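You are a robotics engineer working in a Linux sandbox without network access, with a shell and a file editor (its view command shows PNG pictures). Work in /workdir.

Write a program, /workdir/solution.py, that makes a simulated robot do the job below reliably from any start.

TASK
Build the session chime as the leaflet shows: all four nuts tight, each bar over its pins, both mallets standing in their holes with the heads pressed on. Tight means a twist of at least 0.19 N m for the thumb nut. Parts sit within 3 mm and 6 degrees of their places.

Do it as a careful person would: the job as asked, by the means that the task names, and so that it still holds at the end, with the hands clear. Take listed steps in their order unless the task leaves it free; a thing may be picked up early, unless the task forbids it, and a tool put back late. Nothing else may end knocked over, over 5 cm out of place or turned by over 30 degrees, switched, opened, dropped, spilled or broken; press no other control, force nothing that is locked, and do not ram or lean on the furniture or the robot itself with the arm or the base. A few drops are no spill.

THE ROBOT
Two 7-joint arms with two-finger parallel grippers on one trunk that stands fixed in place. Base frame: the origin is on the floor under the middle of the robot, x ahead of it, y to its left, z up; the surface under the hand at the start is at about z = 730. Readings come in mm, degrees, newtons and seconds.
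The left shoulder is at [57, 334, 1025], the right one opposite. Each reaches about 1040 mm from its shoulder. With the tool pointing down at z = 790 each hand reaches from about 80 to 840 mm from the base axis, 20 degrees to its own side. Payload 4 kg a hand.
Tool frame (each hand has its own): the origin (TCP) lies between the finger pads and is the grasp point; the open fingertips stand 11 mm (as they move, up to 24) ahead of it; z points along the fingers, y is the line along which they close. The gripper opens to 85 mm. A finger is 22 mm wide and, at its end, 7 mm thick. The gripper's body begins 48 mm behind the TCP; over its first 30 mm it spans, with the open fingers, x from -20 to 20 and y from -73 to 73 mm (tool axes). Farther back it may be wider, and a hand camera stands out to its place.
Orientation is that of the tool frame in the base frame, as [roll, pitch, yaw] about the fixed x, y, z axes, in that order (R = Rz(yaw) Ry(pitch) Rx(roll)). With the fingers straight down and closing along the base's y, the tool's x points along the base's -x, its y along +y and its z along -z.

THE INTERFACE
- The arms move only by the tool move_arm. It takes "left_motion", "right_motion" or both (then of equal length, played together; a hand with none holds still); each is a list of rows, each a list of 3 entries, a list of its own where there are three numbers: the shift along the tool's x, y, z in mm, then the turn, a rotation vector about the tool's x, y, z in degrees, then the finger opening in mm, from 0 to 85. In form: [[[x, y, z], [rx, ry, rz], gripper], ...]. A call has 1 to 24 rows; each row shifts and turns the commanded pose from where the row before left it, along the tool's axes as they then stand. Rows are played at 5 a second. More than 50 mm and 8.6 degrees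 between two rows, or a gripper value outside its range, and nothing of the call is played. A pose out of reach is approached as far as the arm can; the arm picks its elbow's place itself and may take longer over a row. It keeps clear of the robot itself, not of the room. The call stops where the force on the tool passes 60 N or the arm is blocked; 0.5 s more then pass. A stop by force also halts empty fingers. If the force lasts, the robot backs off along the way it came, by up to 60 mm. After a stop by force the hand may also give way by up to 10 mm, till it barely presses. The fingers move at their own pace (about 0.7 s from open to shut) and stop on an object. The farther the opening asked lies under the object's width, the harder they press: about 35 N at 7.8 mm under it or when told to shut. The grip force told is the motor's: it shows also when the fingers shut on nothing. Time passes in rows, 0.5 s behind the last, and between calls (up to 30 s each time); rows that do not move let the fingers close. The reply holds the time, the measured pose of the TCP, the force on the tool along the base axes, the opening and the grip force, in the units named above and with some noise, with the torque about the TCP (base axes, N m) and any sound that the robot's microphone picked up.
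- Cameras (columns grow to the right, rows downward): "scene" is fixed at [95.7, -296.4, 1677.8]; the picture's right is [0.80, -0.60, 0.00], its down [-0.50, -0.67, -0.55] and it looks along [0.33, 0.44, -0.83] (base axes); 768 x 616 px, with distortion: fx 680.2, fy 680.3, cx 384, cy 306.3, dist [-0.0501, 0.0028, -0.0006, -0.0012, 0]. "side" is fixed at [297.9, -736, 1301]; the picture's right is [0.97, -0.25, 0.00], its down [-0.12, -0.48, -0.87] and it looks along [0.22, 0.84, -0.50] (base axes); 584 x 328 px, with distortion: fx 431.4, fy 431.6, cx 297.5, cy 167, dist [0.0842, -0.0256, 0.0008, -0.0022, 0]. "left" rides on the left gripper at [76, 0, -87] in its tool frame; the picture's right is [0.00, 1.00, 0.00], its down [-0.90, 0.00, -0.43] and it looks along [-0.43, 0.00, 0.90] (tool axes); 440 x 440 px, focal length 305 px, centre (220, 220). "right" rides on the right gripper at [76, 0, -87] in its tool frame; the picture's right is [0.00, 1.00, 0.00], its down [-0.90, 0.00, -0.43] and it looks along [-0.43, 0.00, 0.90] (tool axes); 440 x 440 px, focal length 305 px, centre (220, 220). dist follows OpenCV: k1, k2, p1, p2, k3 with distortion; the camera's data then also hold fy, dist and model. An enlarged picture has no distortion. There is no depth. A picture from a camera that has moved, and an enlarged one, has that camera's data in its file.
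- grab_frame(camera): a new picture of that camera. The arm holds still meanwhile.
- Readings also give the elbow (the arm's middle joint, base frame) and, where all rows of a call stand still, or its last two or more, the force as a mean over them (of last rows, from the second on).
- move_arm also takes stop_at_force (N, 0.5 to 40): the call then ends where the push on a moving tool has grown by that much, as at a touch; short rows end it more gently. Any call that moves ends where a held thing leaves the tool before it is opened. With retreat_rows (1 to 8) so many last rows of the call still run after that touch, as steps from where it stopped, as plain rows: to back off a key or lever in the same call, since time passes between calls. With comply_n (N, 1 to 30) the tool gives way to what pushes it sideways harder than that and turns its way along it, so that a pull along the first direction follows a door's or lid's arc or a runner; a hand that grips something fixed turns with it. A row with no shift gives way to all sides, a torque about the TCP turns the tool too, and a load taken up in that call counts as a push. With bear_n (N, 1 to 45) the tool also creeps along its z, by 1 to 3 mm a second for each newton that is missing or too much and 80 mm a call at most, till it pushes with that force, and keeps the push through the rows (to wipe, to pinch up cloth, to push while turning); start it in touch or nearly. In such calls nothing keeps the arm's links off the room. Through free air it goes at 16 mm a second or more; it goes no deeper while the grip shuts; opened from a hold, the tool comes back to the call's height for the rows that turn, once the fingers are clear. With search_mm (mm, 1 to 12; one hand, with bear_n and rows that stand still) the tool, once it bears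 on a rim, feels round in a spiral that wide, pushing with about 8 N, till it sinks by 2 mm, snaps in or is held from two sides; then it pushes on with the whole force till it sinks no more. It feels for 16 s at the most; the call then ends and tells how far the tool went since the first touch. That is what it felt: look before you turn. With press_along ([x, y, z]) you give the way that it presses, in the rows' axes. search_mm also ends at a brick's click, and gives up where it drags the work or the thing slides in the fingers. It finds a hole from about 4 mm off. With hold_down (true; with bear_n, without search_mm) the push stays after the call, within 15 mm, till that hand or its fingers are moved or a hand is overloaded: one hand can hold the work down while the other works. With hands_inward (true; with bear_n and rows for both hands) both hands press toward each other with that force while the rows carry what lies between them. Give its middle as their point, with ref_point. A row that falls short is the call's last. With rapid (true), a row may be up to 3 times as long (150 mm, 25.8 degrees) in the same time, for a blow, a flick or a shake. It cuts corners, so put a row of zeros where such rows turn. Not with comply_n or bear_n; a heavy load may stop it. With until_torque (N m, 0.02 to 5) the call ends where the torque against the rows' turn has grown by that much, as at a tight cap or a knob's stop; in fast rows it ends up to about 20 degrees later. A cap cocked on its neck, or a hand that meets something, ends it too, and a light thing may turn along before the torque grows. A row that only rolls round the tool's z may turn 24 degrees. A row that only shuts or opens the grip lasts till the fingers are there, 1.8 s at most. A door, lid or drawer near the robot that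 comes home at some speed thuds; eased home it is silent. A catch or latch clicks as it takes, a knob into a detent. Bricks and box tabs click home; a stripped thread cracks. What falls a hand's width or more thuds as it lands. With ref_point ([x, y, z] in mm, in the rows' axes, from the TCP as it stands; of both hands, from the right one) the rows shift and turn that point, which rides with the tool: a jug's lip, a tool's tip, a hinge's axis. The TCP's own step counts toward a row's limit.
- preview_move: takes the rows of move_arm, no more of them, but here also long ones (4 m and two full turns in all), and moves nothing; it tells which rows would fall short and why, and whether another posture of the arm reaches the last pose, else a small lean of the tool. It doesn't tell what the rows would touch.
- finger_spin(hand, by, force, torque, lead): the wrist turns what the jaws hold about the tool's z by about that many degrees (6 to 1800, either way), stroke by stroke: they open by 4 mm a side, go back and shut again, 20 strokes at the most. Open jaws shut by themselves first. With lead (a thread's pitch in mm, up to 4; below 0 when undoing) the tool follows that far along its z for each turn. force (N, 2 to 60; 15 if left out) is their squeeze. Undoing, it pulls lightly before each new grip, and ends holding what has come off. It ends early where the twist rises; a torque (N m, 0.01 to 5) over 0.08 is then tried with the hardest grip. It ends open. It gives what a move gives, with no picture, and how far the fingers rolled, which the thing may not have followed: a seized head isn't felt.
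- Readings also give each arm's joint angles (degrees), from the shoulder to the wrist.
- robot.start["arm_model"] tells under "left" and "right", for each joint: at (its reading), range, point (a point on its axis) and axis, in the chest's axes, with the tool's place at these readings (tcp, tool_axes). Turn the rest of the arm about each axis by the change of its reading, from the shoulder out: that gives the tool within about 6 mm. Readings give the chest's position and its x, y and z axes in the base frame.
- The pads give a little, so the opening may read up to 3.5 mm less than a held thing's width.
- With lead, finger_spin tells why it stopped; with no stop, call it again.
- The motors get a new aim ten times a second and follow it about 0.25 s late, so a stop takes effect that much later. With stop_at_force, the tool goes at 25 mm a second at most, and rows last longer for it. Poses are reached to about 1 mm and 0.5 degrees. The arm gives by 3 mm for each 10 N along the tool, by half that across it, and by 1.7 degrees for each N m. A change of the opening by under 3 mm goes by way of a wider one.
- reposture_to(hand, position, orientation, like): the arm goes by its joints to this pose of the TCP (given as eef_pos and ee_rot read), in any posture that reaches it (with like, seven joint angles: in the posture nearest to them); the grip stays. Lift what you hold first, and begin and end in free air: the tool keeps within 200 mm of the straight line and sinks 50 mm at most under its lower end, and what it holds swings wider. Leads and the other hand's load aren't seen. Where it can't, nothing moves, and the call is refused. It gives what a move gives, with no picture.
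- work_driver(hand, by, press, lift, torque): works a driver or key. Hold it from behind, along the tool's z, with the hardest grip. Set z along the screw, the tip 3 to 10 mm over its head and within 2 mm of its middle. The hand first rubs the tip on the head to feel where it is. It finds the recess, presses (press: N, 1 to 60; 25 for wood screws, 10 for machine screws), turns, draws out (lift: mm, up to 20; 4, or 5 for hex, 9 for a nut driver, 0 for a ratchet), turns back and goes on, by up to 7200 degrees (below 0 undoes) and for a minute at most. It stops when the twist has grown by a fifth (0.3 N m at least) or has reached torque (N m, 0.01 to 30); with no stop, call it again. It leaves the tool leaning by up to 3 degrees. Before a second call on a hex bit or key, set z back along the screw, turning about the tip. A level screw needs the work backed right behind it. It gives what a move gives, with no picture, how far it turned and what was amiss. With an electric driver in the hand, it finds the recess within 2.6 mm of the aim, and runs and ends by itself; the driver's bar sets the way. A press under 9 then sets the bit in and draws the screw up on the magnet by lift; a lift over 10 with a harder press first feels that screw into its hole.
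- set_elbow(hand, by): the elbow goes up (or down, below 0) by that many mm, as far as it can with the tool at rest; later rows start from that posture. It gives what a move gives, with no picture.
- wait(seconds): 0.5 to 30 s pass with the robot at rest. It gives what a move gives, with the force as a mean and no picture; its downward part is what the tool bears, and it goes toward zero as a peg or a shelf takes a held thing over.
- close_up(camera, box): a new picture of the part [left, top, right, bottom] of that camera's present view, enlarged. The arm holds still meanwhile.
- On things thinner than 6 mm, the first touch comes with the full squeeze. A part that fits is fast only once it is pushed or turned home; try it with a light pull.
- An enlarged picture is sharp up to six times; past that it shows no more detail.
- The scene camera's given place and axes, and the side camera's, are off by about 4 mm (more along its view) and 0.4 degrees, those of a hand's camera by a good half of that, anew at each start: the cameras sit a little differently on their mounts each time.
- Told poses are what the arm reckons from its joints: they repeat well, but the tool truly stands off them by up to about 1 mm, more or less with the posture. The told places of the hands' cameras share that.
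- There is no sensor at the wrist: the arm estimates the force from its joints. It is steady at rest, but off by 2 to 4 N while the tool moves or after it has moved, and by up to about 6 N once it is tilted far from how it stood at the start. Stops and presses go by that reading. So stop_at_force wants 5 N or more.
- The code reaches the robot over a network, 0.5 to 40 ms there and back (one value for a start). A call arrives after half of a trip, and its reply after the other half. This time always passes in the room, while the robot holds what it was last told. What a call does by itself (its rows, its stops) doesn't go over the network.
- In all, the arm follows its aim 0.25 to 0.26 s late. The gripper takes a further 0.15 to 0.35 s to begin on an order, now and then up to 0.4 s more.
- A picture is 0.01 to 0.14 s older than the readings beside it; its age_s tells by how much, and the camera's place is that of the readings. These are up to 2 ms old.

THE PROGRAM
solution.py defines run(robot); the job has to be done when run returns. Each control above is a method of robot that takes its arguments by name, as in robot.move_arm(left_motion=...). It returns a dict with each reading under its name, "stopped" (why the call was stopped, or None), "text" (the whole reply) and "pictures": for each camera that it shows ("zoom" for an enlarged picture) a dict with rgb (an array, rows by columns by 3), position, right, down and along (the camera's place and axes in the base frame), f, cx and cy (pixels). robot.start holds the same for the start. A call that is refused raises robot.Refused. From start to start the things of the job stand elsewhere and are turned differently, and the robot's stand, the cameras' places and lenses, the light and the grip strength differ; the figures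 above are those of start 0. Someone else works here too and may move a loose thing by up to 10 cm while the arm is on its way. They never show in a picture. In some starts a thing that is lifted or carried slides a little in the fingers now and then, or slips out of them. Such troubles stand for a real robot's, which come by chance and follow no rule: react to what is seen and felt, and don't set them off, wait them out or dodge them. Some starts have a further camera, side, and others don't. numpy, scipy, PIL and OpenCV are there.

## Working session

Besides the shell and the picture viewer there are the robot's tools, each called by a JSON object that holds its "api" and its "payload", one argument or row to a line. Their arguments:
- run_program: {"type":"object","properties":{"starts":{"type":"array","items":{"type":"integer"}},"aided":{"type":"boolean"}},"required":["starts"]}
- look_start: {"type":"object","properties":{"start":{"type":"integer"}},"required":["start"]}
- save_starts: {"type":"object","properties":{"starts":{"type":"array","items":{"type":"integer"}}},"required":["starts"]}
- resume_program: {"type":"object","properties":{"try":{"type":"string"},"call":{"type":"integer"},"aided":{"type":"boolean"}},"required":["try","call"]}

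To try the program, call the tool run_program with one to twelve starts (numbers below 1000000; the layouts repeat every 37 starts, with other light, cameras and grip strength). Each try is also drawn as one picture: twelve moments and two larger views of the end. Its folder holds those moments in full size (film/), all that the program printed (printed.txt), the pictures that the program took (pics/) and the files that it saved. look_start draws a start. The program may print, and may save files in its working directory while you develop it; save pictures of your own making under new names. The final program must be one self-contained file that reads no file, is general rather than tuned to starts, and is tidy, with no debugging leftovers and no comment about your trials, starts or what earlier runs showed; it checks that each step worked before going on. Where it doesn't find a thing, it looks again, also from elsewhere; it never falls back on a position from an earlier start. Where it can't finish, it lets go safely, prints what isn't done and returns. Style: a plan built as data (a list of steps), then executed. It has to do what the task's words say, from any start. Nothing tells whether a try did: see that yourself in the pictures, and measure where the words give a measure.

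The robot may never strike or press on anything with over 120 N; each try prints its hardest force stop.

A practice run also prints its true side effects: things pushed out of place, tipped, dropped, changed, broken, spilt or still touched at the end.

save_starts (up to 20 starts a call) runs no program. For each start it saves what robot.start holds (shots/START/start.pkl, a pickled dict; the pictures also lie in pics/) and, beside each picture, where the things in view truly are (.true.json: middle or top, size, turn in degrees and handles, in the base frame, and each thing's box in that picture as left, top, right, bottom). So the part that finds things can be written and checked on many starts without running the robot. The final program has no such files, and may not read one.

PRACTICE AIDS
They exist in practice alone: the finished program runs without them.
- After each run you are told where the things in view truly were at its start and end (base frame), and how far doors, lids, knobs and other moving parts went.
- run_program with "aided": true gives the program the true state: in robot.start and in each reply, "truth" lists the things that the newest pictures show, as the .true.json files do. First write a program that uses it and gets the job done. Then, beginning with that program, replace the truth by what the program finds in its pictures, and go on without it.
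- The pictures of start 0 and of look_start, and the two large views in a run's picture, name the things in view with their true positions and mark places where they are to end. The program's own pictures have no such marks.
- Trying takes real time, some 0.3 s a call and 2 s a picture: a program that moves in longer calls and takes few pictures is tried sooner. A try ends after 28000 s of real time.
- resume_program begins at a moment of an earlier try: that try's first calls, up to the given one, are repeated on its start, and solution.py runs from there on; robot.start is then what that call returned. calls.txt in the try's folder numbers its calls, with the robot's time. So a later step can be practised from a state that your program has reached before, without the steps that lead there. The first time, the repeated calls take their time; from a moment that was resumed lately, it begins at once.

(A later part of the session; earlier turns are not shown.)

```bash
cd /workdir && sed -n 1,360p src/f_job.py
```

```text
# ---------------------------------------------------------------- the plan

# seat: the part's pose in the box's frame. entry: how far above it the part meets its pins or hole.
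# hover: the height from which the hand camera sees both the part and its place.
Step = namedtuple("Step", "title kind seat entry hover")


def make_plan(box):
    """The leaflet's steps in their order."""
    def between(a, b, height):
        return flat(*(vec(*a) + b) / 2, height, heading(vec(*b) - a))

    def from_the_left(points):
        return sorted(points, key=lambda point: -apply(box, (*point, 0))[1])

    rails = [between(*STUDS[i:i + 2], RAIL_HEIGHT) for i in (0, 2)]
    pins = [[apply(rail, (PIN_PITCH * i, 0, 0))[:2] for rail in rails] for i in range(-3, 4)]
    holes, stick_top = from_the_left(MALLET_HOLES), STICK_LENGTH - HOLE_DEPTH
    return ([Step(f"rail {i + 1}", RAIL, seat, STUD_HEIGHT, 28) for i, seat in enumerate(rails)]
            + [Step(f"thumb nut {i + 1}", NUT, flat(*stud, RAIL_HEIGHT + NUT_HEIGHT), STUD_HEIGHT - RAIL_HEIGHT, 33)
               for i, stud in enumerate(from_the_left(STUDS))]
            + [Step(bar.name, bar, between(*pair, RAIL_HEIGHT + FELT + BAR_HEIGHT), PIN_HEIGHT - FELT, 26)
               for bar, pair in zip(BARS, pins)]
            + [Step(f"mallet stick {i + 1}", STICK, flat(*hole, stick_top), HOLE_DEPTH, 44)
               for i, hole in enumerate(holes)]
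            + [Step(f"mallet head {i + 1}", HEAD, flat(*hole, stick_top - TENON + HEAD_HEIGHT), TENON, 42)
               for i, hole in enumerate(holes)])


# ---------------------------------------------------------------- the bench: what is where, and getting about

LANES = {"left": (380, 120), "right": (-360, -110)}


class Bench:
    def __init__(self, robot):
        self.arms = [Arm(robot, name) for name in ("left", "right")]
        self.views = [View(robot.start["pictures"][arm.name], arm) for arm in self.arms]
        for view in self.views:
            view.arm.table_tone = table_tone(view)
        self.box = None
        self.loose, self.fitted = [], {}
        self.leaflet = self.fixtures = self.clutter = NOTHING
        self.bare = None
        self.load = None

    def things(self):
        fitted = [Part(kind, self.box.pose @ pose) for kind, pose in self.fitted.values()]
        return [self.box] + fitted + self.loose if self.box else []

    def solids(self, without=None):
        return np.vstack([self.leaflet, self.fixtures] + [thing.solid for thing in self.things() if thing is not without])

    def known(self):
        return Things(self.solids(), np.vstack([NOTHING] + [thing.solid for thing in self.things()[1:]]))

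    def other(self, arm):
        return self.arms[arm is self.arms[0]]

    def obstacles(self, arm, without=None):
        return np.vstack([self.solids(without), self.clutter, WALLS, posed(self.other(arm).rest, hand_solid(85))])

    def park(self, arm):
        if not arm.resting():
            self.move(arm, arm.ready)
            arm.go(arm.rest)

    def travel(self, arm, goal, opening=None):
        """Takes the hand to the goal, with the other one out of the way."""
        self.park(self.other(arm))
        if arm.resting():
            arm.go(arm.ready)
        self.move(arm, goal, opening)

    def move(self, arm, goal, opening=None):
        load = self.load if self.load and self.load.arm is arm else None
        carried, step = (posed(load.held, load.kind.solid), 30) if load else (NOTHING, ROW_SHIFT)
        widest = max(arm.width, opening or 0)
        shapes = [np.vstack([hand_solid(round(width)), carried]) for width in (arm.width, widest)]
        goals, margin = safe_way(arm, goal, *shapes, np.vstack([self.obstacles(arm), TABLE_TOP]))
        trace_way(goals, margin)
        if margin < 0:
            raise NoWay("there is no free way for the hand")
        arm.raise_elbow()
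        if widest > arm.width + 5 and arm.position[2] < TABLE + 200:
            arm.go(goals.pop(0))
        arm.go(*goals, opening=opening, step=step)
        arm.raise_elbow()

    def viewpoint(self, arm, point, distance, twist=0.0):
        """A pose in reach and in the clear from which to see the point, or None."""
        azimuth = arm.azimuth(point)
        for tilt, more in itertools.product((0, 10, -10, 20, -20, 30, 40, 50), (0, 60)):
            tool = aimed(arm, point, distance + more, azimuth + twist, lean(azimuth, tilt))
            if arm.reaches(tool, 8) and gap(posed(tool, hand_solid(85)), self.obstacles(arm)) > 25:
                return tool
        return None

    def look_round(self, arm, point, distance, twists, points=None, opening=85):
        """Pictures of the point from several sides, enlarged round the points if any are given."""
        views = []
        for twist in twists:
            tool = self.viewpoint(arm, point, distance, twist)
            with contextlib.suppress(NoWay):
                if tool is not None:
                    self.travel(arm, tool, None if self.load else opening)
                    views.append(arm.look(points))
                    dump(views[-1], "round")
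        return views

    def nearest_arm(self, point):
        return min(self.arms, key=lambda arm: np.linalg.norm((point - arm.shoulder)[:2]))

    # Looking round

    def scan(self, shift=0.0):
        """Pictures of the whole table from high above it."""
        views = []
        for arm in self.arms:
            outer, inner = LANES[arm.name]
            for x, y, z, tilt in ((460, outer, 1120, 4), (620, outer, 1100, 32), (620, inner, 1100, 32),
                                  (460, inner, 1120, 4)):
                self.travel(arm, frame((x + shift / 2, y - shift * arm.side, z), tool_rotation(0, lean(0, tilt))), 85)
                views.append(arm.look())
                dump(views[-1], "survey")
        return views

    def box_views(self, arm, twists):
        return [view for end, turns in ((-150, twists), (150, twists[::-1]))
                for view in self.look_round(arm, apply(self.box.pose, (end, 0, 0)), 290, turns,
                                            apply(self.box.pose, corners((end - 45, end + 45), (-62, 62), (0,))), PAD_OPENING)]

    def calibrate(self, arm):
        """Corrects the arm's camera by the box; returns the box's pose as that arm sees it."""
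        views = self.box_views(arm, (-80, 80))
        pads = arm.look(apply(arm.pose, corners((11,), (-28, 28), (-15, 21))), 4)
        dump(pads, "fing")
        guesses = [self.box.pose @ flat(0, 0, 0, flip) for flip in (0, 180)]
        fits = [[fit([view], box_edges, guess, (10, 10, 0, 0, 0, 0), 1.5, (8, 8, 4, 0.3, 0.3, 1.5)) for view in views]
                for guess in guesses]
        flip = np.argmax([sum(share for _, share in way) for way in fits])
        good = [(view, pose) for view, (pose, share) in zip(views, fits[flip]) if share > 0.6]
        log("calibration", arm.name, [[round(float(fit[1]), 2) for fit in way] for way in fits])
        if len(good) < 2:
            raise Trouble("the box is not where it was seen")
        return fit_mount(arm, pads, good, guesses[flip])

    def survey(self, shift=0.0):
        """Finds the box, calibrates both hands on it and takes stock of the parts."""
        self.views += self.scan(shift)
        pose, share = find_box(self.views)
        if share < 0.25:
            raise Trouble("the box was not found")
        self.box = Part(BOX, pose)
        self.take_stock()
        seen = {}
        for arm in self.arms[::-1]:
            seen[arm] = self.box.pose = self.calibrate(arm)
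        along = sum(pose[:3, 0] for pose in seen.values())
        self.box.pose = flat(*np.mean([pose[:2, 3] for pose in seen.values()], 0), TABLE + BOX_HEIGHT, heading(along))
        for arm, pose in seen.items():
            arm.correct(pose[:3, 3] - self.box.pose[:3, 3])
            log("box", arm.name, show(pose), "bias", arm.bias.round(2))
        self.take_stock()
        if len(self.loose) < sum(KIT.values()):
            self.views += self.scan(shift + 70)
            self.take_stock()

    def take_stock(self):
        self.loose, chart = find_parts(self.views, WORK_AREA, KIT, self.box.solid)
        self.leaflet, self.fixtures = find_leaflet(self.views, chart), supports(self.loose)
        self.clutter, self.bare = find_clutter(self.views, chart, self.solids())
        log("stock", len(self.loose), [(p.kind.name[:4], *p.pose[:3, 3].round().astype(int).tolist(), round(float(p.merit), 2)) for p in self.loose])
        dump_state(self)

    def search(self, kind, point):
        """Looks for a part that is not where it was: round the point first, then all over the table."""
        point = vec(*point[:2], TABLE)
        views = self.look_round(self.nearest_arm(point), point, 400, (-100, 0, 100))
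        part, share = self.examine(views, (point[0] - 260, point[0] + 260, point[1] - 260, point[1] + 260), kind, point)
        if share < kind.sure + 0.12:
            part, share = max((part, share), self.examine(views + self.scan(), WORK_AREA, kind, point), key=lambda fit: fit[1])
        if share < kind.sure - 0.08:
            raise Trouble(f"a {kind.name} was not found")
        self.loose.append(part)

    def suspects(self, views, area, kind, point):
        """What the pictures show that may be the lost part, the likeliest first."""
        alike = [thing.solid for thing in self.things() if thing.kind is kind or {thing.kind, kind} == {NUT, HEAD}]
        ignored = np.vstack([self.leaflet[:1], self.fixtures if kind is RAIL else NOTHING] + alike)
        fits = [locate(near, kind, place, self.known()) for place in glimpses(views, area, kind, ignored)[:8]
                if (near := views_of(views, place[:3, 3], 3))]
        chosen = []
        for part, share in sorted(fits, key=lambda fit: np.linalg.norm(fit[0].middle - point) / 2000 - fit[1]):
            log("suspect %.2f" % share, part.middle.round(), "tilt %.0f" % angle_between(part.pose[:3, 2], UP))
            if share > 0.5 * kind.sure and all(np.linalg.norm(part.middle - other.middle) > 15 for other in chosen):
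                chosen.append(part)
        return chosen

    def examine(self, views, area, kind, point):
        """Takes a close look at the suspects; returns the best of them and the share of its edges found."""
        size, best = 14 + np.linalg.norm(kind.corners[0] * (1, 1, 0.75)), (None, 0)
        for suspect in self.suspects(views, area, kind, point)[:3] if views else []:
            spot = apply(suspect.pose, (0, 0, -kind.height * (0.75 if kind is STICK else 0.5)))
            near = self.look_round(self.nearest_arm(spot), spot, 200 + size / 2, (-110, 0, 110),
                                   spot + size * corners((-0.8, 0.8), (-0.8, 0.8), (0,)))
            if len(near) < 2:
                continue
            place = flat(*spot, heading(suspect.pose[:, 2 if kind.round else 0]))
            dump_locate(near, kind, place, self.solids())
            part, share = max(trace_part(near, kind, suspect.pose, self.known()), locate(near, kind, place, self.known()),
                              key=lambda fit: fit[1])
            log("LOCATE", kind.name, "%.2f" % share, show(part.pose), "middle", part.middle.round(1), "tilt %.0f" % angle_between(part.pose[:3, 2], UP))
            if kind in BARS:
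                part.pose = face_up(near, part)
            best = max(best, (part, share), key=lambda fit: fit[1])
            if share > kind.sure + 0.12:
                break
        return best

    # The box

    def chime_edges(self):
        """The model of the box with the parts that are fitted to it."""
        parts = [Part(BOX, np.eye(4))] + [Part(kind, pose) for kind, pose in self.fitted.values()]

        @functools.lru_cache(None)
        def edges(*eye):
            rows = []
            for part in parts:
                own = turned(part.kind.edges, part.pose)(vec(*eye))
                others = np.vstack([NOTHING] + [other.solid for other in parts[1:] if other is not part])
                if part.kind in (BOX, RAIL):
                    rows.append(own[~shaded(own[:, :3], vec(*eye), others)])
            return np.vstack(rows)
        return lambda eye: edges(*np.round(eye / 5) * 5)

    def box_in(self, view, hidden):
        """The box's pose as this close picture shows it."""
        pose, share = fit([view], self.chime_edges(), self.box.pose, (3, 3, 0, 0, 0, 0), 1.0,
                          (1.0, 1.0, 0.25, 0, 0, 0.15), hidden)
        log("box check %.2f" % share, show(inv(self.box.pose) @ pose))
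        if share < BOX.sure:
            raise BoxMoved("the box is not where it was")
        return pose

    def find_box_again(self, arm):
        views = self.look_round(arm, self.box.pose[:3, 3], 330, (-60, 60))
        model = self.chime_edges()
        hidden = np.vstack([NOTHING] + [posed(view.tool @ self.load.held, self.load.kind.solid) for view in views if self.load])
        guesses = [sweep(views, model, self.box.pose @ flat(x, y, 0, yaw), (36, 36, 0, 0, 0, 4), 4, hidden)
                   for x, y, yaw in corners((0, -70, 70), (0, -70, 70), (0, -9, 9, -18, 18))]
        pose, share = max((refine(views, model, guess, (5, 5, 0.25, 0, 0, 3), 5, hidden) for guess in guesses),
                          key=lambda fit: fit[1])
        log("BOX AGAIN %.2f" % share, show(inv(self.box.pose) @ pose))
        if share > 0.4:
            self.box.pose = flat(*pose[:2, 3], TABLE + BOX_HEIGHT, heading(pose[:, 0]))


# ---------------------------------------------------------------- the work

class Load:
    """A part in a hand, with its pose in the tool's frame and the pose from which it was taken."""

    def __init__(self, arm, kind, held):
        self.arm, self.kind, self.held = arm, kind, held
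        self.origin = self.pose

    @property
    def pose(self):
        return self.arm.pose @ self.held

    def in_hand(self):
        return self.kind.grip - 5 < self.arm.width < self.kind.grip + 7


NUT_TORQUE, LEAST_TORQUE, NUT_PITCH, NUT_TURN = 0.27, 0.23, 1.0, 2150.0
TRIES = 12
# Where a part does not go in at once, it is tried a little beside: along, across and turned.
PROBES = [(0, 0, 0), (0, 0, 0), (1.6, 0, 0), (-1.6, 0, 0), (0, 1.6, 0), (0, -1.6, 0), (0, 0, 0.6), (0, 0, -0.6)]


class Builder(Bench):
    def __init__(self, robot):
        super().__init__(robot)
        self.missing = []

    def get_ready(self):
        """Surveys the table, from other places if need be; False if that does not succeed."""
        for shift in (0, 70, -60):
            try:
                for arm in self.arms:
                    if not shift:
                        arm.reposture(arm.ready)
                    arm.unwind()
                self.survey(shift)
                return True
            except Trouble as trouble:
                note(f"survey: {trouble}")
        return False

    def withdraw(self):
        """Puts back what is still held and takes both hands out of the way."""
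        for action in [self.put_back] + [functools.partial(self.park, arm) for arm in self.arms]:
            for _ in range(3):
                try:
                    action()
                    break
                except Trouble as trouble:
                    note(f"withdrawing: {trouble}")
                    with contextlib.suppress(Trouble):
                        self.back_off()

    def back_off(self):
        """Draws a hand that stands among the things back along its axis, by feel."""
        for arm in self.arms:
            if arm.position[2] < TABLE + 260:
                arm.feel(-40 * arm.aim[:3, 2], step=4)

    def carry_out(self, step):
        """Works at the step till its part is seen in its place; False if that does not come about."""
        trouble = None
        for _ in range(TRIES):
            try:
                if trouble:
                    trouble, last = None, trouble
                    self.recover(step, last)
                if step.title not in self.fitted:
                    if not self.load:
                        self.fetch(step)
                    if self.goal_for(self.load, step)[0] is None:
                        self.set_down(step)
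                        continue
                    self.place(step)
                self.inspect(step)
                return True
            except Trouble as new:
                note(f"{step.title}: {new}")
                trouble = new
        return False

    def recover(self, step, trouble):
        load = self.load
        if load and not load.in_hand():
            self.missing.append((load.kind.base, load.pose[:3, 3]))
            self.load = None
        if isinstance(trouble, NoWay):
            self.back_off()
        for arm in self.arms:
            arm.unwind()
        if isinstance(trouble, BoxMoved):
            self.find_box_again(load.arm)
        elif self.load and load.kind is not STICK:
            self.set_down(step)

    def fetch(self, step):
        self.restock(step.kind)
        grip = self.choose_grip(step)
```

```bash
cd /workdir && sed -n 360,700p src/f_job.py
```

```text
        grip = self.choose_grip(step)
        if grip is None:
            self.pull_nearer(step.kind)
            raise Trouble(f"the {step.kind.name} had to be pulled into reach")
        self.pick_up(grip)

    def restock(self, kind):
        """Looks for the parts that were lost, and for one of this kind if none is known."""
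        if not self.missing and all(part.kind is not kind for part in self.loose):
            self.missing.append((kind, self.box.pose[:3, 3]))
        while self.missing:
            self.search(*self.missing.pop())

    # Choosing

    def goal_for(self, load, step):
        """The pose in which the load can be put on its seat as it is held, or None; and the cost."""
        centred = np.hypot(*load.held[:2, 3]) < 1.8 and angle_between(load.held[:3, 2], -UP) < 3
        if load.kind is not step.kind or step.kind is NUT and not centred:
            return None, np.inf
        return placing(load.arm, step.kind, load.held, self.box.pose @ step.seat, step.hover, self.obstacles(load.arm))

    def detour(self, grip, crowded):
        """The cost of putting the part down again: righted, nearer to upright, or merely with more room round it."""
        kind, tilt = grip.kind, laying(grip.kind, grip.held)[1]
        if kind is STICK:
            return np.inf
        if tilt < kind.rights or tilt < ON_ITS_SIDE < grip.part.tilt - 15:
            return 45 + tilt
        return 200 if crowded else np.inf

    def choose_grip(self, step):
        goal = apply(self.box.pose, step.seat[:3, 3])
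        parts = [part for part in self.loose if part.kind is step.kind]
        options = [(cost + 0.02 * np.linalg.norm(part.middle - goal) - 100 * part.strayed, (arm, part, *way))
                   for part in parts for arm in self.arms for cost, *way in approaches(arm, part)]
        obstacles = functools.lru_cache(None)(self.obstacles)
        crowded = [part for part in parts if part.strayed and gap(part.solid, self.solids(part), 60) < 50]

        def extra_cost(option, bound):
            grip = Grip(*option)
            cost = grip.cost()
            if cost < bound:
                cost += crowding(room(grip.tool, grip.opening, obstacles(grip.arm, grip.part)))
            if cost < bound:
                cost += min(self.goal_for(Load(grip.arm, grip.kind, grip.held), step)[1], self.detour(grip, grip.part in crowded))
            return cost

        option, cost = cheapest(options, extra_cost)
        if option is None:
            return None
        grip = Grip(*option)
        log("GRIP", step.title, grip.arm.name, show(grip.part.pose), "cost %.0f tilt %.0f roll %.0f skew %.0f bite %.1f off %.0f shy %.1f of %d left %.0f" % (cost, angle_between(grip.tool[:3, 2], -UP), grip.roll, grip.skew, grip.bite, option[3], option[4], len(options), laying(grip.kind, grip.held)[1]))
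        return grip

    # Picking up

    def sight(self, arm, part, reach):
        """Measures a loose part from close by."""
        view = arm.look(apply(part.pose, part.kind.corners), reach + 5)
        dump(view, "sight", (part.kind.name, part.pose))
        pose, share = match([view], part, reach, 1.0, self.solids(part))
        log("sight %.2f" % share, show(inv(part.pose) @ pose))
        if share < part.kind.sure * (0.7 if part.strayed else 1):
            raise Trouble(f"the {part.kind.name} is not where it was")
        part.pose = pose

    def pull_nearer(self, kind):
        """Drags a part that cannot be gripped where it lies a little way over the table."""
        options = [(cost, (arm, part, *way)) for part in self.loose if part.kind is kind and part.heights.min() < TABLE + 3
                   for arm in self.arms for cost, *way in pullings(arm, part)]

        def extra_cost(option, _):
            arm, part, _, first, last = option
            obstacles, pull = self.obstacles(arm, part), (last - first)[:3, 3] * (1, 1, 0)
            poses = [shifted(first, LIFT * UP), first, *arm.path(first, last, 25), shifted(last, LIFT * UP)]
            *on_the_way, spare = [gap(posed(shifted(part.pose, share * pull), kind.solid), obstacles, 70) for share in (0.3, 0.6, 1)]
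            return (crowding(min(room(pose, 0, obstacles, (0,)) for pose in poses), 2)
                    + crowding(min(spare, min(on_the_way) + 8), 2) + 0.7 * (70 - spare))

        option, _ = cheapest(options, extra_cost)
        if option is None:
            raise Trouble(f"no {kind.name} can be reached")
        arm, part, hooked, first, last = option
        log("PULL", kind.name, arm.name, show(part.pose), "tilt %.0f" % angle_between(first[:3, 2], -UP), first[:3, 3].round(), last[:3, 3].round())
        self.travel(arm, shifted(first, LIFT * UP), 0)
        self.loose.remove(part)
        self.missing.append((kind, part.middle + (last - first)[:3, 3] / 2))
        arm.settle(shifted(first, 6 * UP), [(0, 0, 20)], 1.5)
        touched = arm.feel((first[2, 3] - arm.position[2] - (0 if hooked else 11)) * UP, step=1.5)
        # A hook has to come down freely behind the part, pressing fingertips have to meet its top.
        if touched != hooked:
            pressed = (arm.position[2] - first[2, 3] - 1.5) * touched * UP
            arm.play([shifted(pose, pressed) for pose in [first, first, *arm.path(first, last, 4), last]], stop_at_force=30)
        arm.go(shifted(arm.aim, LIFT * UP), step=10)

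    def pick_up(self, grip):
        arm, part, kind = grip.arm, grip.part, grip.kind
        self.travel(arm, backed(grip.tool, kind.depth + LOOK_OVER), grip.opening)
        try:
            self.grasp(grip)
        except Trouble:
            self.load = None
            self.missing.append((part.kind, part.middle))
            arm.grip(grip.opening)
            arm.go(backed(arm.aim, kind.depth + 14))
            raise
        finally:
            self.loose.remove(part)
        arm.go(shifted(arm.aim, (LIFT - 12) * UP), step=12)
        self.measure_load(roll=grip.roll, slide=6 + 0.3 * grip.skew)

    def grasp(self, grip):
        """Closes in on the part under the hand camera's eye, grips it and lifts it free."""
        arm, part, kind = grip.arm, grip.part, grip.kind
        self.sight(arm, part, 8)
        standoff = kind.depth + 14
        arm.go(backed(part.pose @ grip.relative, standoff), step=20)
        self.sight(arm, part, 3)
        tool = part.pose @ grip.relative
        arm.settle(backed(tool, standoff), [(0, 0, 20)], 0.45 if kind is NUT else 0.9)
        arm.close_in(tool)
        self.sight(arm, part, 2)
        self.load = Load(arm, kind, inv(arm.pose) @ part.pose @ grip.relative @ grip.held)
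        arm.grip(0)
        if not self.load.in_hand():
            raise Trouble("the fingers did not close on the part")
        if arm.feel(12 * UP, 20, step=4):
            raise Trouble("the part did not come up")

    def measure_load(self, also=(), roll=0.0, slide=5.0):
        """Finds how the part lies in the hand now; the picture also shows the given points."""
        load = self.load
        if not load.in_hand():
            raise Trouble("the part slipped out")
        view = load.arm.look(np.vstack([apply(load.pose, load.kind.corners), *also]), 12)
        dump(view, "held", (load.kind.name, load.held))
        # The part can slide and swivel between the pads, so it is fitted in the frame of their middle.
        pads = view.tool @ frame((0, 0, fingertip(load.kind.grip) - load.kind.band / 2))
        attitude = inv(pads) @ view.tool @ load.held
        model = turned(load.kind.edges, attitude)
        for spans, step, loose in (((slide, 0, 3, roll, 4, 1.4), 1.0, (0.5 + slide / 10, 0.5, 0.6, 0.6 + roll, 0.7, 0.6)),
                                   ((24, 0, 12, 0, 24, 8), 2.5, (8, 0.7, 5, 1.5 + roll, 8, 3))):
            pose, share = fit([view], model, pads, spans, step, loose)
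            log("held %.2f" % share, show(inv(pads) @ pose), "H", show(inv(view.tool) @ pose @ attitude)[0])
            if share > load.kind.sure:
                load.held = inv(view.tool) @ pose @ attitude
                return view
        raise Trouble("cannot tell how the part lies in the hand")

    # Putting down

    def let_go(self):
        arm, kind = self.load.arm, self.load.kind
        self.load = None
        arm.grip(kind.release)
        if kind is not kind.base:
            # The upper finger tips the part over as the hand draws off level.
            arm.go(shifted(arm.aim, -18 * unit(arm.aim[:3, 2] * (1, 1, 0))), step=3)
        arm.go(backed(arm.aim, kind.depth + 8), step=8)
        arm.go(backed(arm.aim, LOOK_OVER - 8), opening=45)

    def put_back(self):
        load = self.load
        if load and load.in_hand():
            over = shifted(load.origin @ inv(load.held), LIFT * UP)
            self.travel(load.arm, over)
            load.arm.settle(over, apply(load.held, load.kind.mouths))
            load.arm.feel(-(LIFT + 4) * UP, 6)
            self.let_go()

    def set_down(self, step):
        """Puts the load on a bare spot from which it can be taken to its seat with a better grip."""
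        load, kind = self.load, self.load.kind
        arm, obstacles = load.arm, self.obstacles(load.arm)
        laid, tilt = laying(kind, load.held)
        above = lambda point, height, yaw=0: frame(point + height * UP, tool_rotation(yaw))
        goal = apply(self.box.pose, step.seat[:3, 3])
        takers = [other for other in self.arms if other.reaches(above(goal, 80))] or [self.nearest_arm(goal)]
        spots = self.bare[(np.round(self.bare[:, :2] / CELL) % 15 == 0).all(1)] * (1, 1, 0)
        options = [(np.linalg.norm((spot - arm.position)[:2]) + 0.3 * np.linalg.norm((spot - goal)[:2]) + abs(turn),
                    flat(*spot, arm.twist(arm.pose) + arm.azimuth(spot) + turn) @ laid)
                   for spot in spots
                   if spot[0] > 310 and abs(spot[1]) < 400 and any(other.reaches(above(spot, TABLE + 100), 25) for other in takers)
                   for turn in range(-150, 181, 30)]

        def extra_cost(tool, bound):
            part = Part(kind, tool @ load.held)
            regrips = [above(part.middle, 20, heading(part.pose[:, 0]) + turn) for turn in (0, 180)]
            fine = (within_range(arm, tool, shifted(tool, LIFT * UP))
                    and gap(part.solid, obstacles, 70) > (32 if tilt < 17 else 60)
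                    and all(gap(posed(regrip, hand_solid(45)), obstacles) > 12 for regrip in regrips)
                    and room(tool, kind.release, obstacles) > 4
                    and apply(part.pose, kind.corners)[:, 0].min() > 260)
            return 4 * posture_cost(arm, tool) if fine else np.inf

        tool, _ = cheapest(options, extra_cost)
        if tool is None:
            raise Trouble("no free spot on the table")
        log("SET DOWN", show(tool @ load.held), "left %.0f" % tilt, "tool %.0f" % angle_between(tool[:3, 2], -UP))
        self.travel(arm, shifted(tool, 22 * UP))
        arm.feel(-26 * UP, 6)
        if not load.in_hand():
            raise Trouble("the part slipped out")
        middle = Part(kind, load.pose).middle
        if tilt < 17:
            self.loose.append(Part(kind, flat(*middle[:2], TABLE + kind.height, heading(load.pose[:, 0]))))
        else:
            self.missing.append((kind.base, middle))
        self.let_go()

    def seat_now(self, step, view):
        """The seat's pose as this picture shows it."""
        hidden = posed(self.load.pose, step.kind.solid)
        if step.kind is not HEAD:
            return self.box_in(view, hidden) @ step.seat
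        foot = self.box.pose @ step.seat @ frame((0, 0, TENON - HEAD_HEIGHT - STICK_LENGTH + HOLE_DEPTH))
        standing = frame((0, 0, STICK_LENGTH - HOLE_DEPTH))
        pose, share = fit([view], turned(stick_edges, standing), foot, (2, 2, 0, 2, 2, 0), 0.8, (1, 1, 0.25, 1.2, 1.2, 0),
                          np.vstack([hidden, self.box.solid]))
        log("stick %.2f" % share, show(inv(foot) @ pose), "top", show(inv(foot @ standing) @ pose @ standing)[0])
        if share < STICK.sure:
            raise BoxMoved("the stick is not where it was")
        return frame(apply(pose @ standing, (0, 0, -TENON)) + HEAD_HEIGHT * UP, self.box.pose[:3, :3])

    def place(self, step):
        load, kind = self.load, step.kind
        arm = load.arm
        goal = self.goal_for(load, step)[0]
        turn = inv(self.box.pose @ step.seat) @ goal
        self.travel(arm, shifted(goal @ inv(load.held), step.hover * UP))
        for along, across, yaw in PROBES[:6 if kind.round else None]:
            place = apply(goal, corners((-20, 20), (-20, 20), (-kind.height - (45 if kind is HEAD else 0),)))
            view = self.measure_load([place])
            goal = self.seat_now(step, view) @ turn
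            if self.goal_for(load, step)[0] is None:
                raise Trouble("the part has slid too far in the fingers")
            tool = goal @ flat(along, across, 0, yaw) @ inv(load.held)
            arm.settle(shifted(tool, (step.entry + 3) * UP), apply(load.held, kind.mouths))
            if self.insert(step, tool):
                break
            arm.go(shifted(arm.aim, (tool[2, 3] + step.hover - arm.aim[2, 3]) * UP), step=8)
        else:
            raise Trouble("the part does not go onto its seat")
        if kind is NUT:
            self.tighten(arm)
        home = kind is not HEAD or self.press(arm, 14) or self.press(arm, 18)
        self.fitted[step.title] = kind, inv(self.box.pose) @ goal
        self.let_go()
        if not home:
            self.press_on_top(arm, goal)

    def insert(self, step, tool):
        """Lowers the part till it rests; True if it went in."""
        arm, kind = self.load.arm, step.kind
        rest = {NUT: step.entry - 2, HEAD: step.entry - 6}.get(kind, 0.0)
        arm.sounds = ""
        arm.feel((tool[2, 3] + rest - 5 - arm.aim[2, 3]) * UP, step=1.2 if kind in (NUT, HEAD) else 2.0)
        if not self.load.in_hand():
            raise Trouble("the part slipped out")
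        left = arm.position[2] - tool[2, 3] - rest
        log("INSERT left %.1f" % left, (arm.position - tool[:3, 3])[:2].round(2))
        return left < (1.5 if kind is NUT else 3.0)

    def press(self, arm, force, depth=8.0):
        """Pushes a head down its stick; True if it has snapped on. The arm itself gives way as well."""
        distance = depth + 0.7 * force
        arm.feel(-distance * UP, force, step=distance / 20)
        log("PRESS", force, arm.sounds)
        return "snap" in arm.sounds

    def press_on_top(self, arm, head):
        """Pushes the head home with the tips of the shut fingers."""
        R = arm.aim[:3, :3]
        arm.go(frame(head[:3, 3] + 14 * UP - lowest_tip(R), R), opening=0, step=10)
        self.press(arm, 28, 16)
        arm.go(backed(arm.aim, LOOK_OVER), opening=45)

    def tighten(self, arm):
        """Runs the nut down till the twist shows it tight; one that binds early is taken off again."""
        turned, stops = 0.0, 0
        for squeeze, torque in [(20, NUT_TORQUE)] * 2 + [(60, NUT_TORQUE)] * 2 + [(60, LEAST_TORQUE)] * 3:
            arm.call("finger_spin", by=900, force=squeeze, torque=torque, lead=NUT_PITCH)
            turned, stops = turned + abs(arm.reply["fingers rolled"]), stops + bool(arm.stopped)
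            log("SPIN", turned, arm.stopped)
            if arm.stopped and turned > 0.85 * NUT_TURN:
                return
            if stops == 3:
                break
        if stops < 3:
            note("The twist did not rise as the nut was turned.")
            return
        for _ in range(3):
            arm.call("finger_spin", by=-900, force=30, lead=-NUT_PITCH)
            if self.load.in_hand():
                break
        arm.grip(0)
        arm.feel(12 * UP, 6)
        raise Trouble("the nut binds on its stud")

    # Checking

    def seated(self, title, views):
        """Whether the pictures show the step's part in its place."""
        kind, seat = self.fitted[title]
        goal = self.box.pose @ seat
        pose, share = fit(views, kind.edges, goal, (3, 3, 3 if kind.round else 0, 0, 0, 0), 1.0,
                          (2, 2, 2, 1.5, 1.5, 0 if kind.round else 1), self.solids())
        off = (inv(goal) @ pose)[:3, 3]
        log("PLACED", title, len(views), "%.2f" % share, show(inv(goal) @ pose))
        return share > kind.sure and np.hypot(*off[:2]) < (4 if kind is HEAD else 3) and off[2] < (6 if kind is STICK else 3)

    def inspect(self, step):
        """Checks that the part sits in its place, from more sides if the first look leaves a doubt."""
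        goal = self.box.pose @ step.seat
        points = apply(goal, step.kind.corners)
        arm = min(self.arms, key=lambda arm: np.linalg.norm(arm.position - goal[:3, 3]))
        view = arm.look(points, 10)
        dump(view, "placed", (step.kind.name, goal))
        if self.seated(step.title, [view]):
            return
        if not self.seated(step.title, self.look_round(arm, goal[:3, 3], 190, (-90, 0, 90), points)):
            del self.fitted[step.title]
            self.missing.append((step.kind, goal[:3, 3]))
            raise Trouble("the part does not sit in its place")


def run(robot):
    robot = Counted(robot)
    builder = Builder(robot)
    if builder.get_ready():
        undone = list(itertools.dropwhile(builder.carry_out, make_plan(builder.box.pose)))
        note("Not done: " + ", ".join(step.title for step in undone) if undone else "The chime is built.")
    else:
        note("Not done: the whole chime, as its box was not found.")
    builder.withdraw()
    finish(builder)
```

```bash
cd /workdir && cat src/c_parts.py
```

```text
# ---------------------------------------------------------------- the kit
# Each part's frame lies in the middle of its top face, x along its length.

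TABLE, RACK_HEIGHT, STAND_HEIGHT, STICK_FOOT = 730.0, 14.0, 31.0, 6.0
BOX_HEIGHT, STUD_HEIGHT, HOLE_DEPTH = 36.0, 20.0, 24.0
STUDS = [(x, side * y) for side in (1, -1) for x, y in ((-164.3, 43.4), (127.2, 27.8))]
MALLET_HOLES = [(168.4, 30.0), (168.4, -30.0)]
RAIL_HEIGHT, RAIL_HOLE, FELT, PIN_PITCH, PIN_HEIGHT = 12.0, 146.0, 1.5, 36.0, 15.0
BAR_HEIGHT, BAR_HOLE = 6.0, 0.2765
NUT_HEIGHT, HEAD_HEIGHT, STICK_LENGTH, TENON = 15.0, 22.0, 147.0, 12.0
LEAFLET_WIDTH, LEAFLET_HEIGHT, LEAFLET_LEAN = 420.6, 300.0, 30.0
PAD_OPENING = 40.0
TABLE_TOP = block((150, 1300), (-1000, 1000), (TABLE - 40, TABLE))
WALLS = np.vstack([block((-300, 1300), side * vec(HAND_ROOM, 1000), (0, 2000)) for side in (-1, 1)])


def stud_edges(x, y, eye, lowest=2.0):
    return np.vstack([ring(x, y, STUD_HEIGHT, 2.0, count=14), flanks(x, y, lowest, STUD_HEIGHT - 2, 3.05, eye)])


def box_edges(eye):
    rim = outline(-186.2, 186.2, -61.7, 61.7, -0.5, weight=0.6)
    far = (np.cross(rim[:, 3:6], UP) * (eye - rim[:, :3])).sum(1) < 0
    rim[~far, 7] = 0.15
    rows = [rim, outline(-144.2, 106.9, -15.9, 15.9, 0, weight=0.1),
            skirt(-186.2, 186.2, -61.7, 61.7, 0.5 - BOX_HEIGHT, eye, 0.15)]
    rows += [ring(x, y, 0, 6.7, 1, count=28) for x, y in MALLET_HOLES]
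    return np.vstack(rows + [stud_edges(x, y, eye) for x, y in STUDS])


def rail_edges(eye):
    rows, rise = [slab(320, 19.8, RAIL_HEIGHT, eye, 0.7)], unit(eye[1:])[1]
    pins = PIN_PITCH * np.arange(-3, 4)
    if rise > 0.3:
        rows += [outline(-124, 124, -5, 5, FELT, 1)] + [ring(x, 0, 0, 3.4, 1) for x in (-RAIL_HOLE, RAIL_HOLE)]
        rows += [near_half(ring(x, 0, FELT, 2.5, count=12), eye) for x in pins]
    if rise > -0.6:
        lowest = 3 - 12 * min(rise, 0)
        rows += [ring(x, 0, PIN_HEIGHT + 0.3, 1.2, weight=0.6, count=10) for x in pins]
        rows += [flanks(x, 0, lowest, 11, 2.5, eye, gap=2 if rise > 0.3 else 1) for x in pins]
    return np.vstack(rows)


def bar_edges(length):
    def edges(eye):
        rise = unit(eye[1:])[1]
        holes = [ring(side * BAR_HOLE * length, 0, -BAR_HEIGHT * (rise < 0), 3.25, 1) for side in (-1, 1) if abs(rise) > 0.3]
        return np.vstack([slab(length, 22, BAR_HEIGHT, eye)] + holes)
    return edges


nut_edges = lathed([(12.5, -10, 0, 0.5), (7.25, -NUT_HEIGHT, -9, 0.5)],
                   [ring(0, 0, 0, 11.8, count=36), ring(0, 0, 0, 3.3, 1, 1.5), ring(0, 0, -10, 12.5, 0, 0.6, 36),
                    ring(0, 0, -NUT_HEIGHT, 7.25, count=24), ring(0, 0, -NUT_HEIGHT, 4.1, 0, 0.7)])
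head_edges = barrel([(8.8, 0, 0), (11.8, -1.8, 1), (13.4, -5.8, 0), (13.4, -16.2, 0), (11.8, -20.2, 0.4), (8.8, -22, 0.6)], 3.3)
stick_edges = lathed([(3, -TENON, -2, 1), (4.45, -74.4, -TENON, 1), (5.45, -STICK_LENGTH, -74.4, 1)],
                     [ring(0, 0, 0, 2.0, count=14), ring(0, 0, -TENON, 4.45, weight=0.5),
                      ring(0, 0, -74.4, 5.45, count=24), ring(0, 0, -STICK_LENGTH, 5.0, count=24)])


def leaflet_edges(eye):
    """The leaflet's frame lies in the middle of its lower edge; it leans toward x."""
    side, top = vec(0, LEAFLET_WIDTH / 2, 0), rot((0, LEAFLET_LEAN, 0)) @ UP * 0.8 * LEAFLET_HEIGHT
    return np.vstack([line(-side, side), line(-side, top - side), line(side, top + side)])


def pad_edges(eye):
    """The light side faces of the finger pads, in the tool's frame, at PAD_OPENING."""
    rows = []
    for side in (-1, 1):
        rows += [line((11, side * y, -13), (11, side * y, 18), gap=1.5) for y in (21.68, 26.64)]
        rows += [line((11, side * 22, z), (11, side * 26.3, z), gap=0.6) for z in (-14.15, 19.7)]
    return np.vstack(rows)


# Colours are lightness, redness and yellowness as seen against the table's. A colour test
# gives about 1 for the part and 0 for the table.

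def coloured(*colour):
    size = lambda c: np.linalg.norm(c * vec(0.12, 1, 1), axis=-1)
    return lambda seen: 1 - size(seen - vec(*colour)) / size(vec(*colour))


def walnut(seen):
    tint = cv2.GaussianBlur(seen, (0, 0), 2) @ vec(0, 1.5, -1)
    return np.minimum(tint / 0.13, 3 - tint / 0.13) * (seen[..., 1] > -0.06)


def black(seen):
    return seen[..., 0] / -1.1


def felt_on_wood(seen):
    dark_line = cv2.morphologyEx(seen[..., 0], cv2.MORPH_BLACKHAT, np.ones((11, 11), np.uint8))
    return np.minimum(dark_line / 0.8, cv2.dilate(seen[..., 2], np.ones((7, 7), np.uint8)) / 0.14)


def paper(seen):
    return np.maximum(coloured(0.2, -0.1, -0.22)(seen), (0.3 * seen[..., 0] - seen[..., 2]) / 0.25)


beech = coloured(0.15, 0.1, 0.18)


def brass(seen):
    return np.maximum(coloured(0.2, 0.07, 0.57)(seen), seen[..., 0] / 0.6)


class Kind:
    """A sort of part: its looks, its bulk and how it is gripped.

    The pads centre on the waist and the fingertips reach to the depth; both count from the top.
    The mouths are the points underneath that have to meet their pins or holes.
    It counts as seen where the share of its edges that a picture shows is at least sure.
    Let go on the table with a tilt of up to rights, it falls upright.
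    """

    def __init__(self, name, edges, size, colour, sure, waist=0.0, depth=0.0, rights=0.0, grip=None, holes=0.0, upper=()):
        self.name, self.edges, self.colour, self.sure = name, edges, colour, sure
        self.waist, self.depth, self.rights = waist, depth, rights
        self.length, self.width, self.height = size
        self.round = self.length == self.width
        self.grip = grip or self.width
        self.release = self.grip + (12 if self.round else 5)
        x, y = self.length / 2, self.width / 2
        self.solid = np.vstack([block((-x, x), (-y, y), (-self.height, 0)), *upper])
        self.corners = block_corners(self.solid[:1])[0]
        self.hull = np.vstack([edges(z * UP)[:, :3] for z in (-999, 999)]) if self.round else self.corners
        self.mouths = corners((-holes, holes), (0,), (-self.height,))
        band = min(waist, depth - waist)
        self.band, self.flanks = 2 * band, corners((0,), (-self.grip / 2, self.grip / 2), np.linspace(-band, band, 25) - waist)
        self.base, self.up = self, UP

    @property
    def long_edge(self):
        """The frame of a bar or rail that stands on its side, in its own frame."""
        return frame((0, self.width / 2, -self.height / 2), rot((-90, 0, 0)))

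    def sideways(self):
        """A bar or rail as it is gripped by its top and its underside."""
        down = inv(self.long_edge)
        kind = Kind(self.name, turned(self.edges, down), (self.length, self.height, self.width), self.colour,
                    0.75 * self.sure, 3.5, 7, self.rights, upper=[posed(down, self.solid[1:])])
        kind.base, kind.up = self, down[:3, 2]
        return kind


BAR_COLOURS = {"red": (-0.28, 0.81, 0.32), "orange": (-0.2, 0.51, 1.03), "yellow": (0.08, 0.04, 0.94),
               "green": (-0.46, -0.86, 0.06), "blue": (-0.26, -0.49, -1.07), "purple": (-0.09, 0.28, -0.66),
               "pink": (0.24, 0.39, -0.19)}
BARS = [Kind(f"{name} bar", bar_edges(150 - 7 * i), (150 - 7 * i, 22, BAR_HEIGHT), coloured(*colour), 0.6, 3, 6, 72,
             holes=BAR_HOLE * (150 - 7 * i))
        for i, (name, colour) in enumerate(BAR_COLOURS.items())]
BOX = Kind("box", box_edges, (372.4, 123.4, BOX_HEIGHT), walnut, 0.3,
           upper=[block((x - 3, x + 3), (y - 3, y + 3), (0, STUD_HEIGHT)) for x, y in STUDS])
RAIL = Kind("rail", rail_edges, (320, 20, RAIL_HEIGHT), felt_on_wood, 0.62, 4.75, 9.5, 52, holes=RAIL_HOLE,
            upper=[block((x - 2.5, x + 2.5), (-2.5, 2.5), (0, PIN_HEIGHT)) for x in PIN_PITCH * np.arange(-3, 4)])
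NUT = Kind("nut", nut_edges, (25, 25, NUT_HEIGHT), brass, 0.5, 5, 11, 28)
STICK = Kind("stick", stick_edges, (11, 11, STICK_LENGTH), black, 0.5, 26, 44, grip=8.7)
HEAD = Kind("head", head_edges, (26.6, 26.6, HEAD_HEIGHT), coloured(0.3, -0.1, -0.24), 0.33, 9, 18, 28)
KIT = {RAIL: 2, NUT: 4, **dict.fromkeys(BARS, 1), STICK: 2, HEAD: 2}


class Part:
    def __init__(self, kind, pose, strayed=False):
        self.kind, self.pose, self.strayed = kind, pose, strayed

    @property
    def solid(self):
        return posed(self.pose, self.kind.solid)

    @property
    def middle(self):
        return apply(self.pose, (0, 0, -self.kind.height / 2))

    @property
    def tilt(self):
        return angle_between(self.pose[:3, :3] @ self.kind.up, UP)

    @property
    def heights(self):
        return apply(self.pose, self.kind.hull)[:, 2]

    @property
    def on_table(self):
        """Whether it lies the right way up on the table itself."""
        return self.tilt < 8 and self.pose[2, 3] < TABLE + self.kind.height + 3

    @property
    def floor(self):
        """The lowest that the fingertips may go beside it."""
        lowest = self.heights.min()
        return TABLE if lowest < TABLE + (RACK_HEIGHT + 3 if self.kind in BARS else 3) else lowest


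# ---------------------------------------------------------------- the hand camera's mount

def traced(view, model, pose):
    """The model's edge points, with the pixels, normals and weights that the picture gives for them."""
    rows, pixels, normals = visible_edges(view, model, pose)
    span = max(1.6, 0.4 * view.scale(apply(pose, rows[:, :3].mean(0))))
    offsets, clarity = edge_offsets(view, rows, pixels, normals, span)
    weights = rows[:, 7] * clarity / (1 + (2 * offsets / span) ** 2)
    return rows[:, :3], pixels + offsets[:, None] * normals, normals, np.sqrt(weights)


def fit_mount(arm, pad_view, box_views, box):
    """Corrects the camera's mount by the pads and by pairs of a view and the box's pose in it.

    Returns the box's pose that agrees with them all.
    """
    pad_view.masks["hand"] = np.pad(np.ones((434, 434), np.uint8), 3)
    pads, _ = fit([pad_view], pad_edges, pad_view.tool, (5, 5, 5, 0, 0, 0), 0.5, (3, 3, 3, 0.3, 0.3, 0.3))
    sights = [(pad_view, traced(pad_view, pad_edges, pads))]
    sights += [(view, traced(view, box_edges, pose)) for view, pose in box_views]
    # The unknowns: the mount, the box, and for each picture how far the arm stood off its reading.
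    loose = np.array([[2.5] * 3 + [0.25] * 3, [20, 20, 1.5, 0.02, 0.02, 5], [0.1] * 3 + [0.01] * 3]
                     + [[0.3] * 3 + [0.05] * 3] * len(box_views))

    def misfit(unknowns):
        mount, shift, *wobbles = unknowns.reshape(-1, 6) * loose
        errors = [unknowns]
        for (view, (points, pixels, normals, weights)), wobble in zip(sights, wobbles):
            points = apply(view.tool if view is pad_view else nudged(box, shift), points)
            seen = view.project(points, nudged(view.told, mount + wobble))
            errors.append(weights * ((seen - pixels) * normals).sum(1))
        return np.concatenate(errors)

    mount, shift = (optimize.least_squares(misfit, np.zeros(loose.size), method="lm").x.reshape(-1, 6) * loose)[:2]
    arm.mount_error = nudged(np.eye(4), mount)
    return nudged(box, shift)


def supports(parts):
    """The rack under the bars and the stand round the sticks."""
    blocks = [NOTHING]
    for part in parts:
        if part.kind in BARS and part.pose[2, 3] > TABLE + RACK_HEIGHT:
            for x in BAR_HOLE * part.kind.length * vec(-1, 1):
                blocks.append(posed(part.pose, block((x - 7, x + 7), (-44, 44), (-BAR_HEIGHT - RACK_HEIGHT, -BAR_HEIGHT))))
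                blocks.append(posed(part.pose, block((x - 2.5, x + 2.5), (-2.5, 2.5), (-BAR_HEIGHT, 3))))
    sticks = [part.pose[:3, 3] for part in parts if part.kind is STICK]
    for a, b in zip(sticks, sticks[::-1]):
        blocks.append(posed(flat(*a[:2], TABLE, heading(b - a)), block((-27, 27), (-26, 26), (0, STAND_HEIGHT))))
    return np.vstack(blocks)
```

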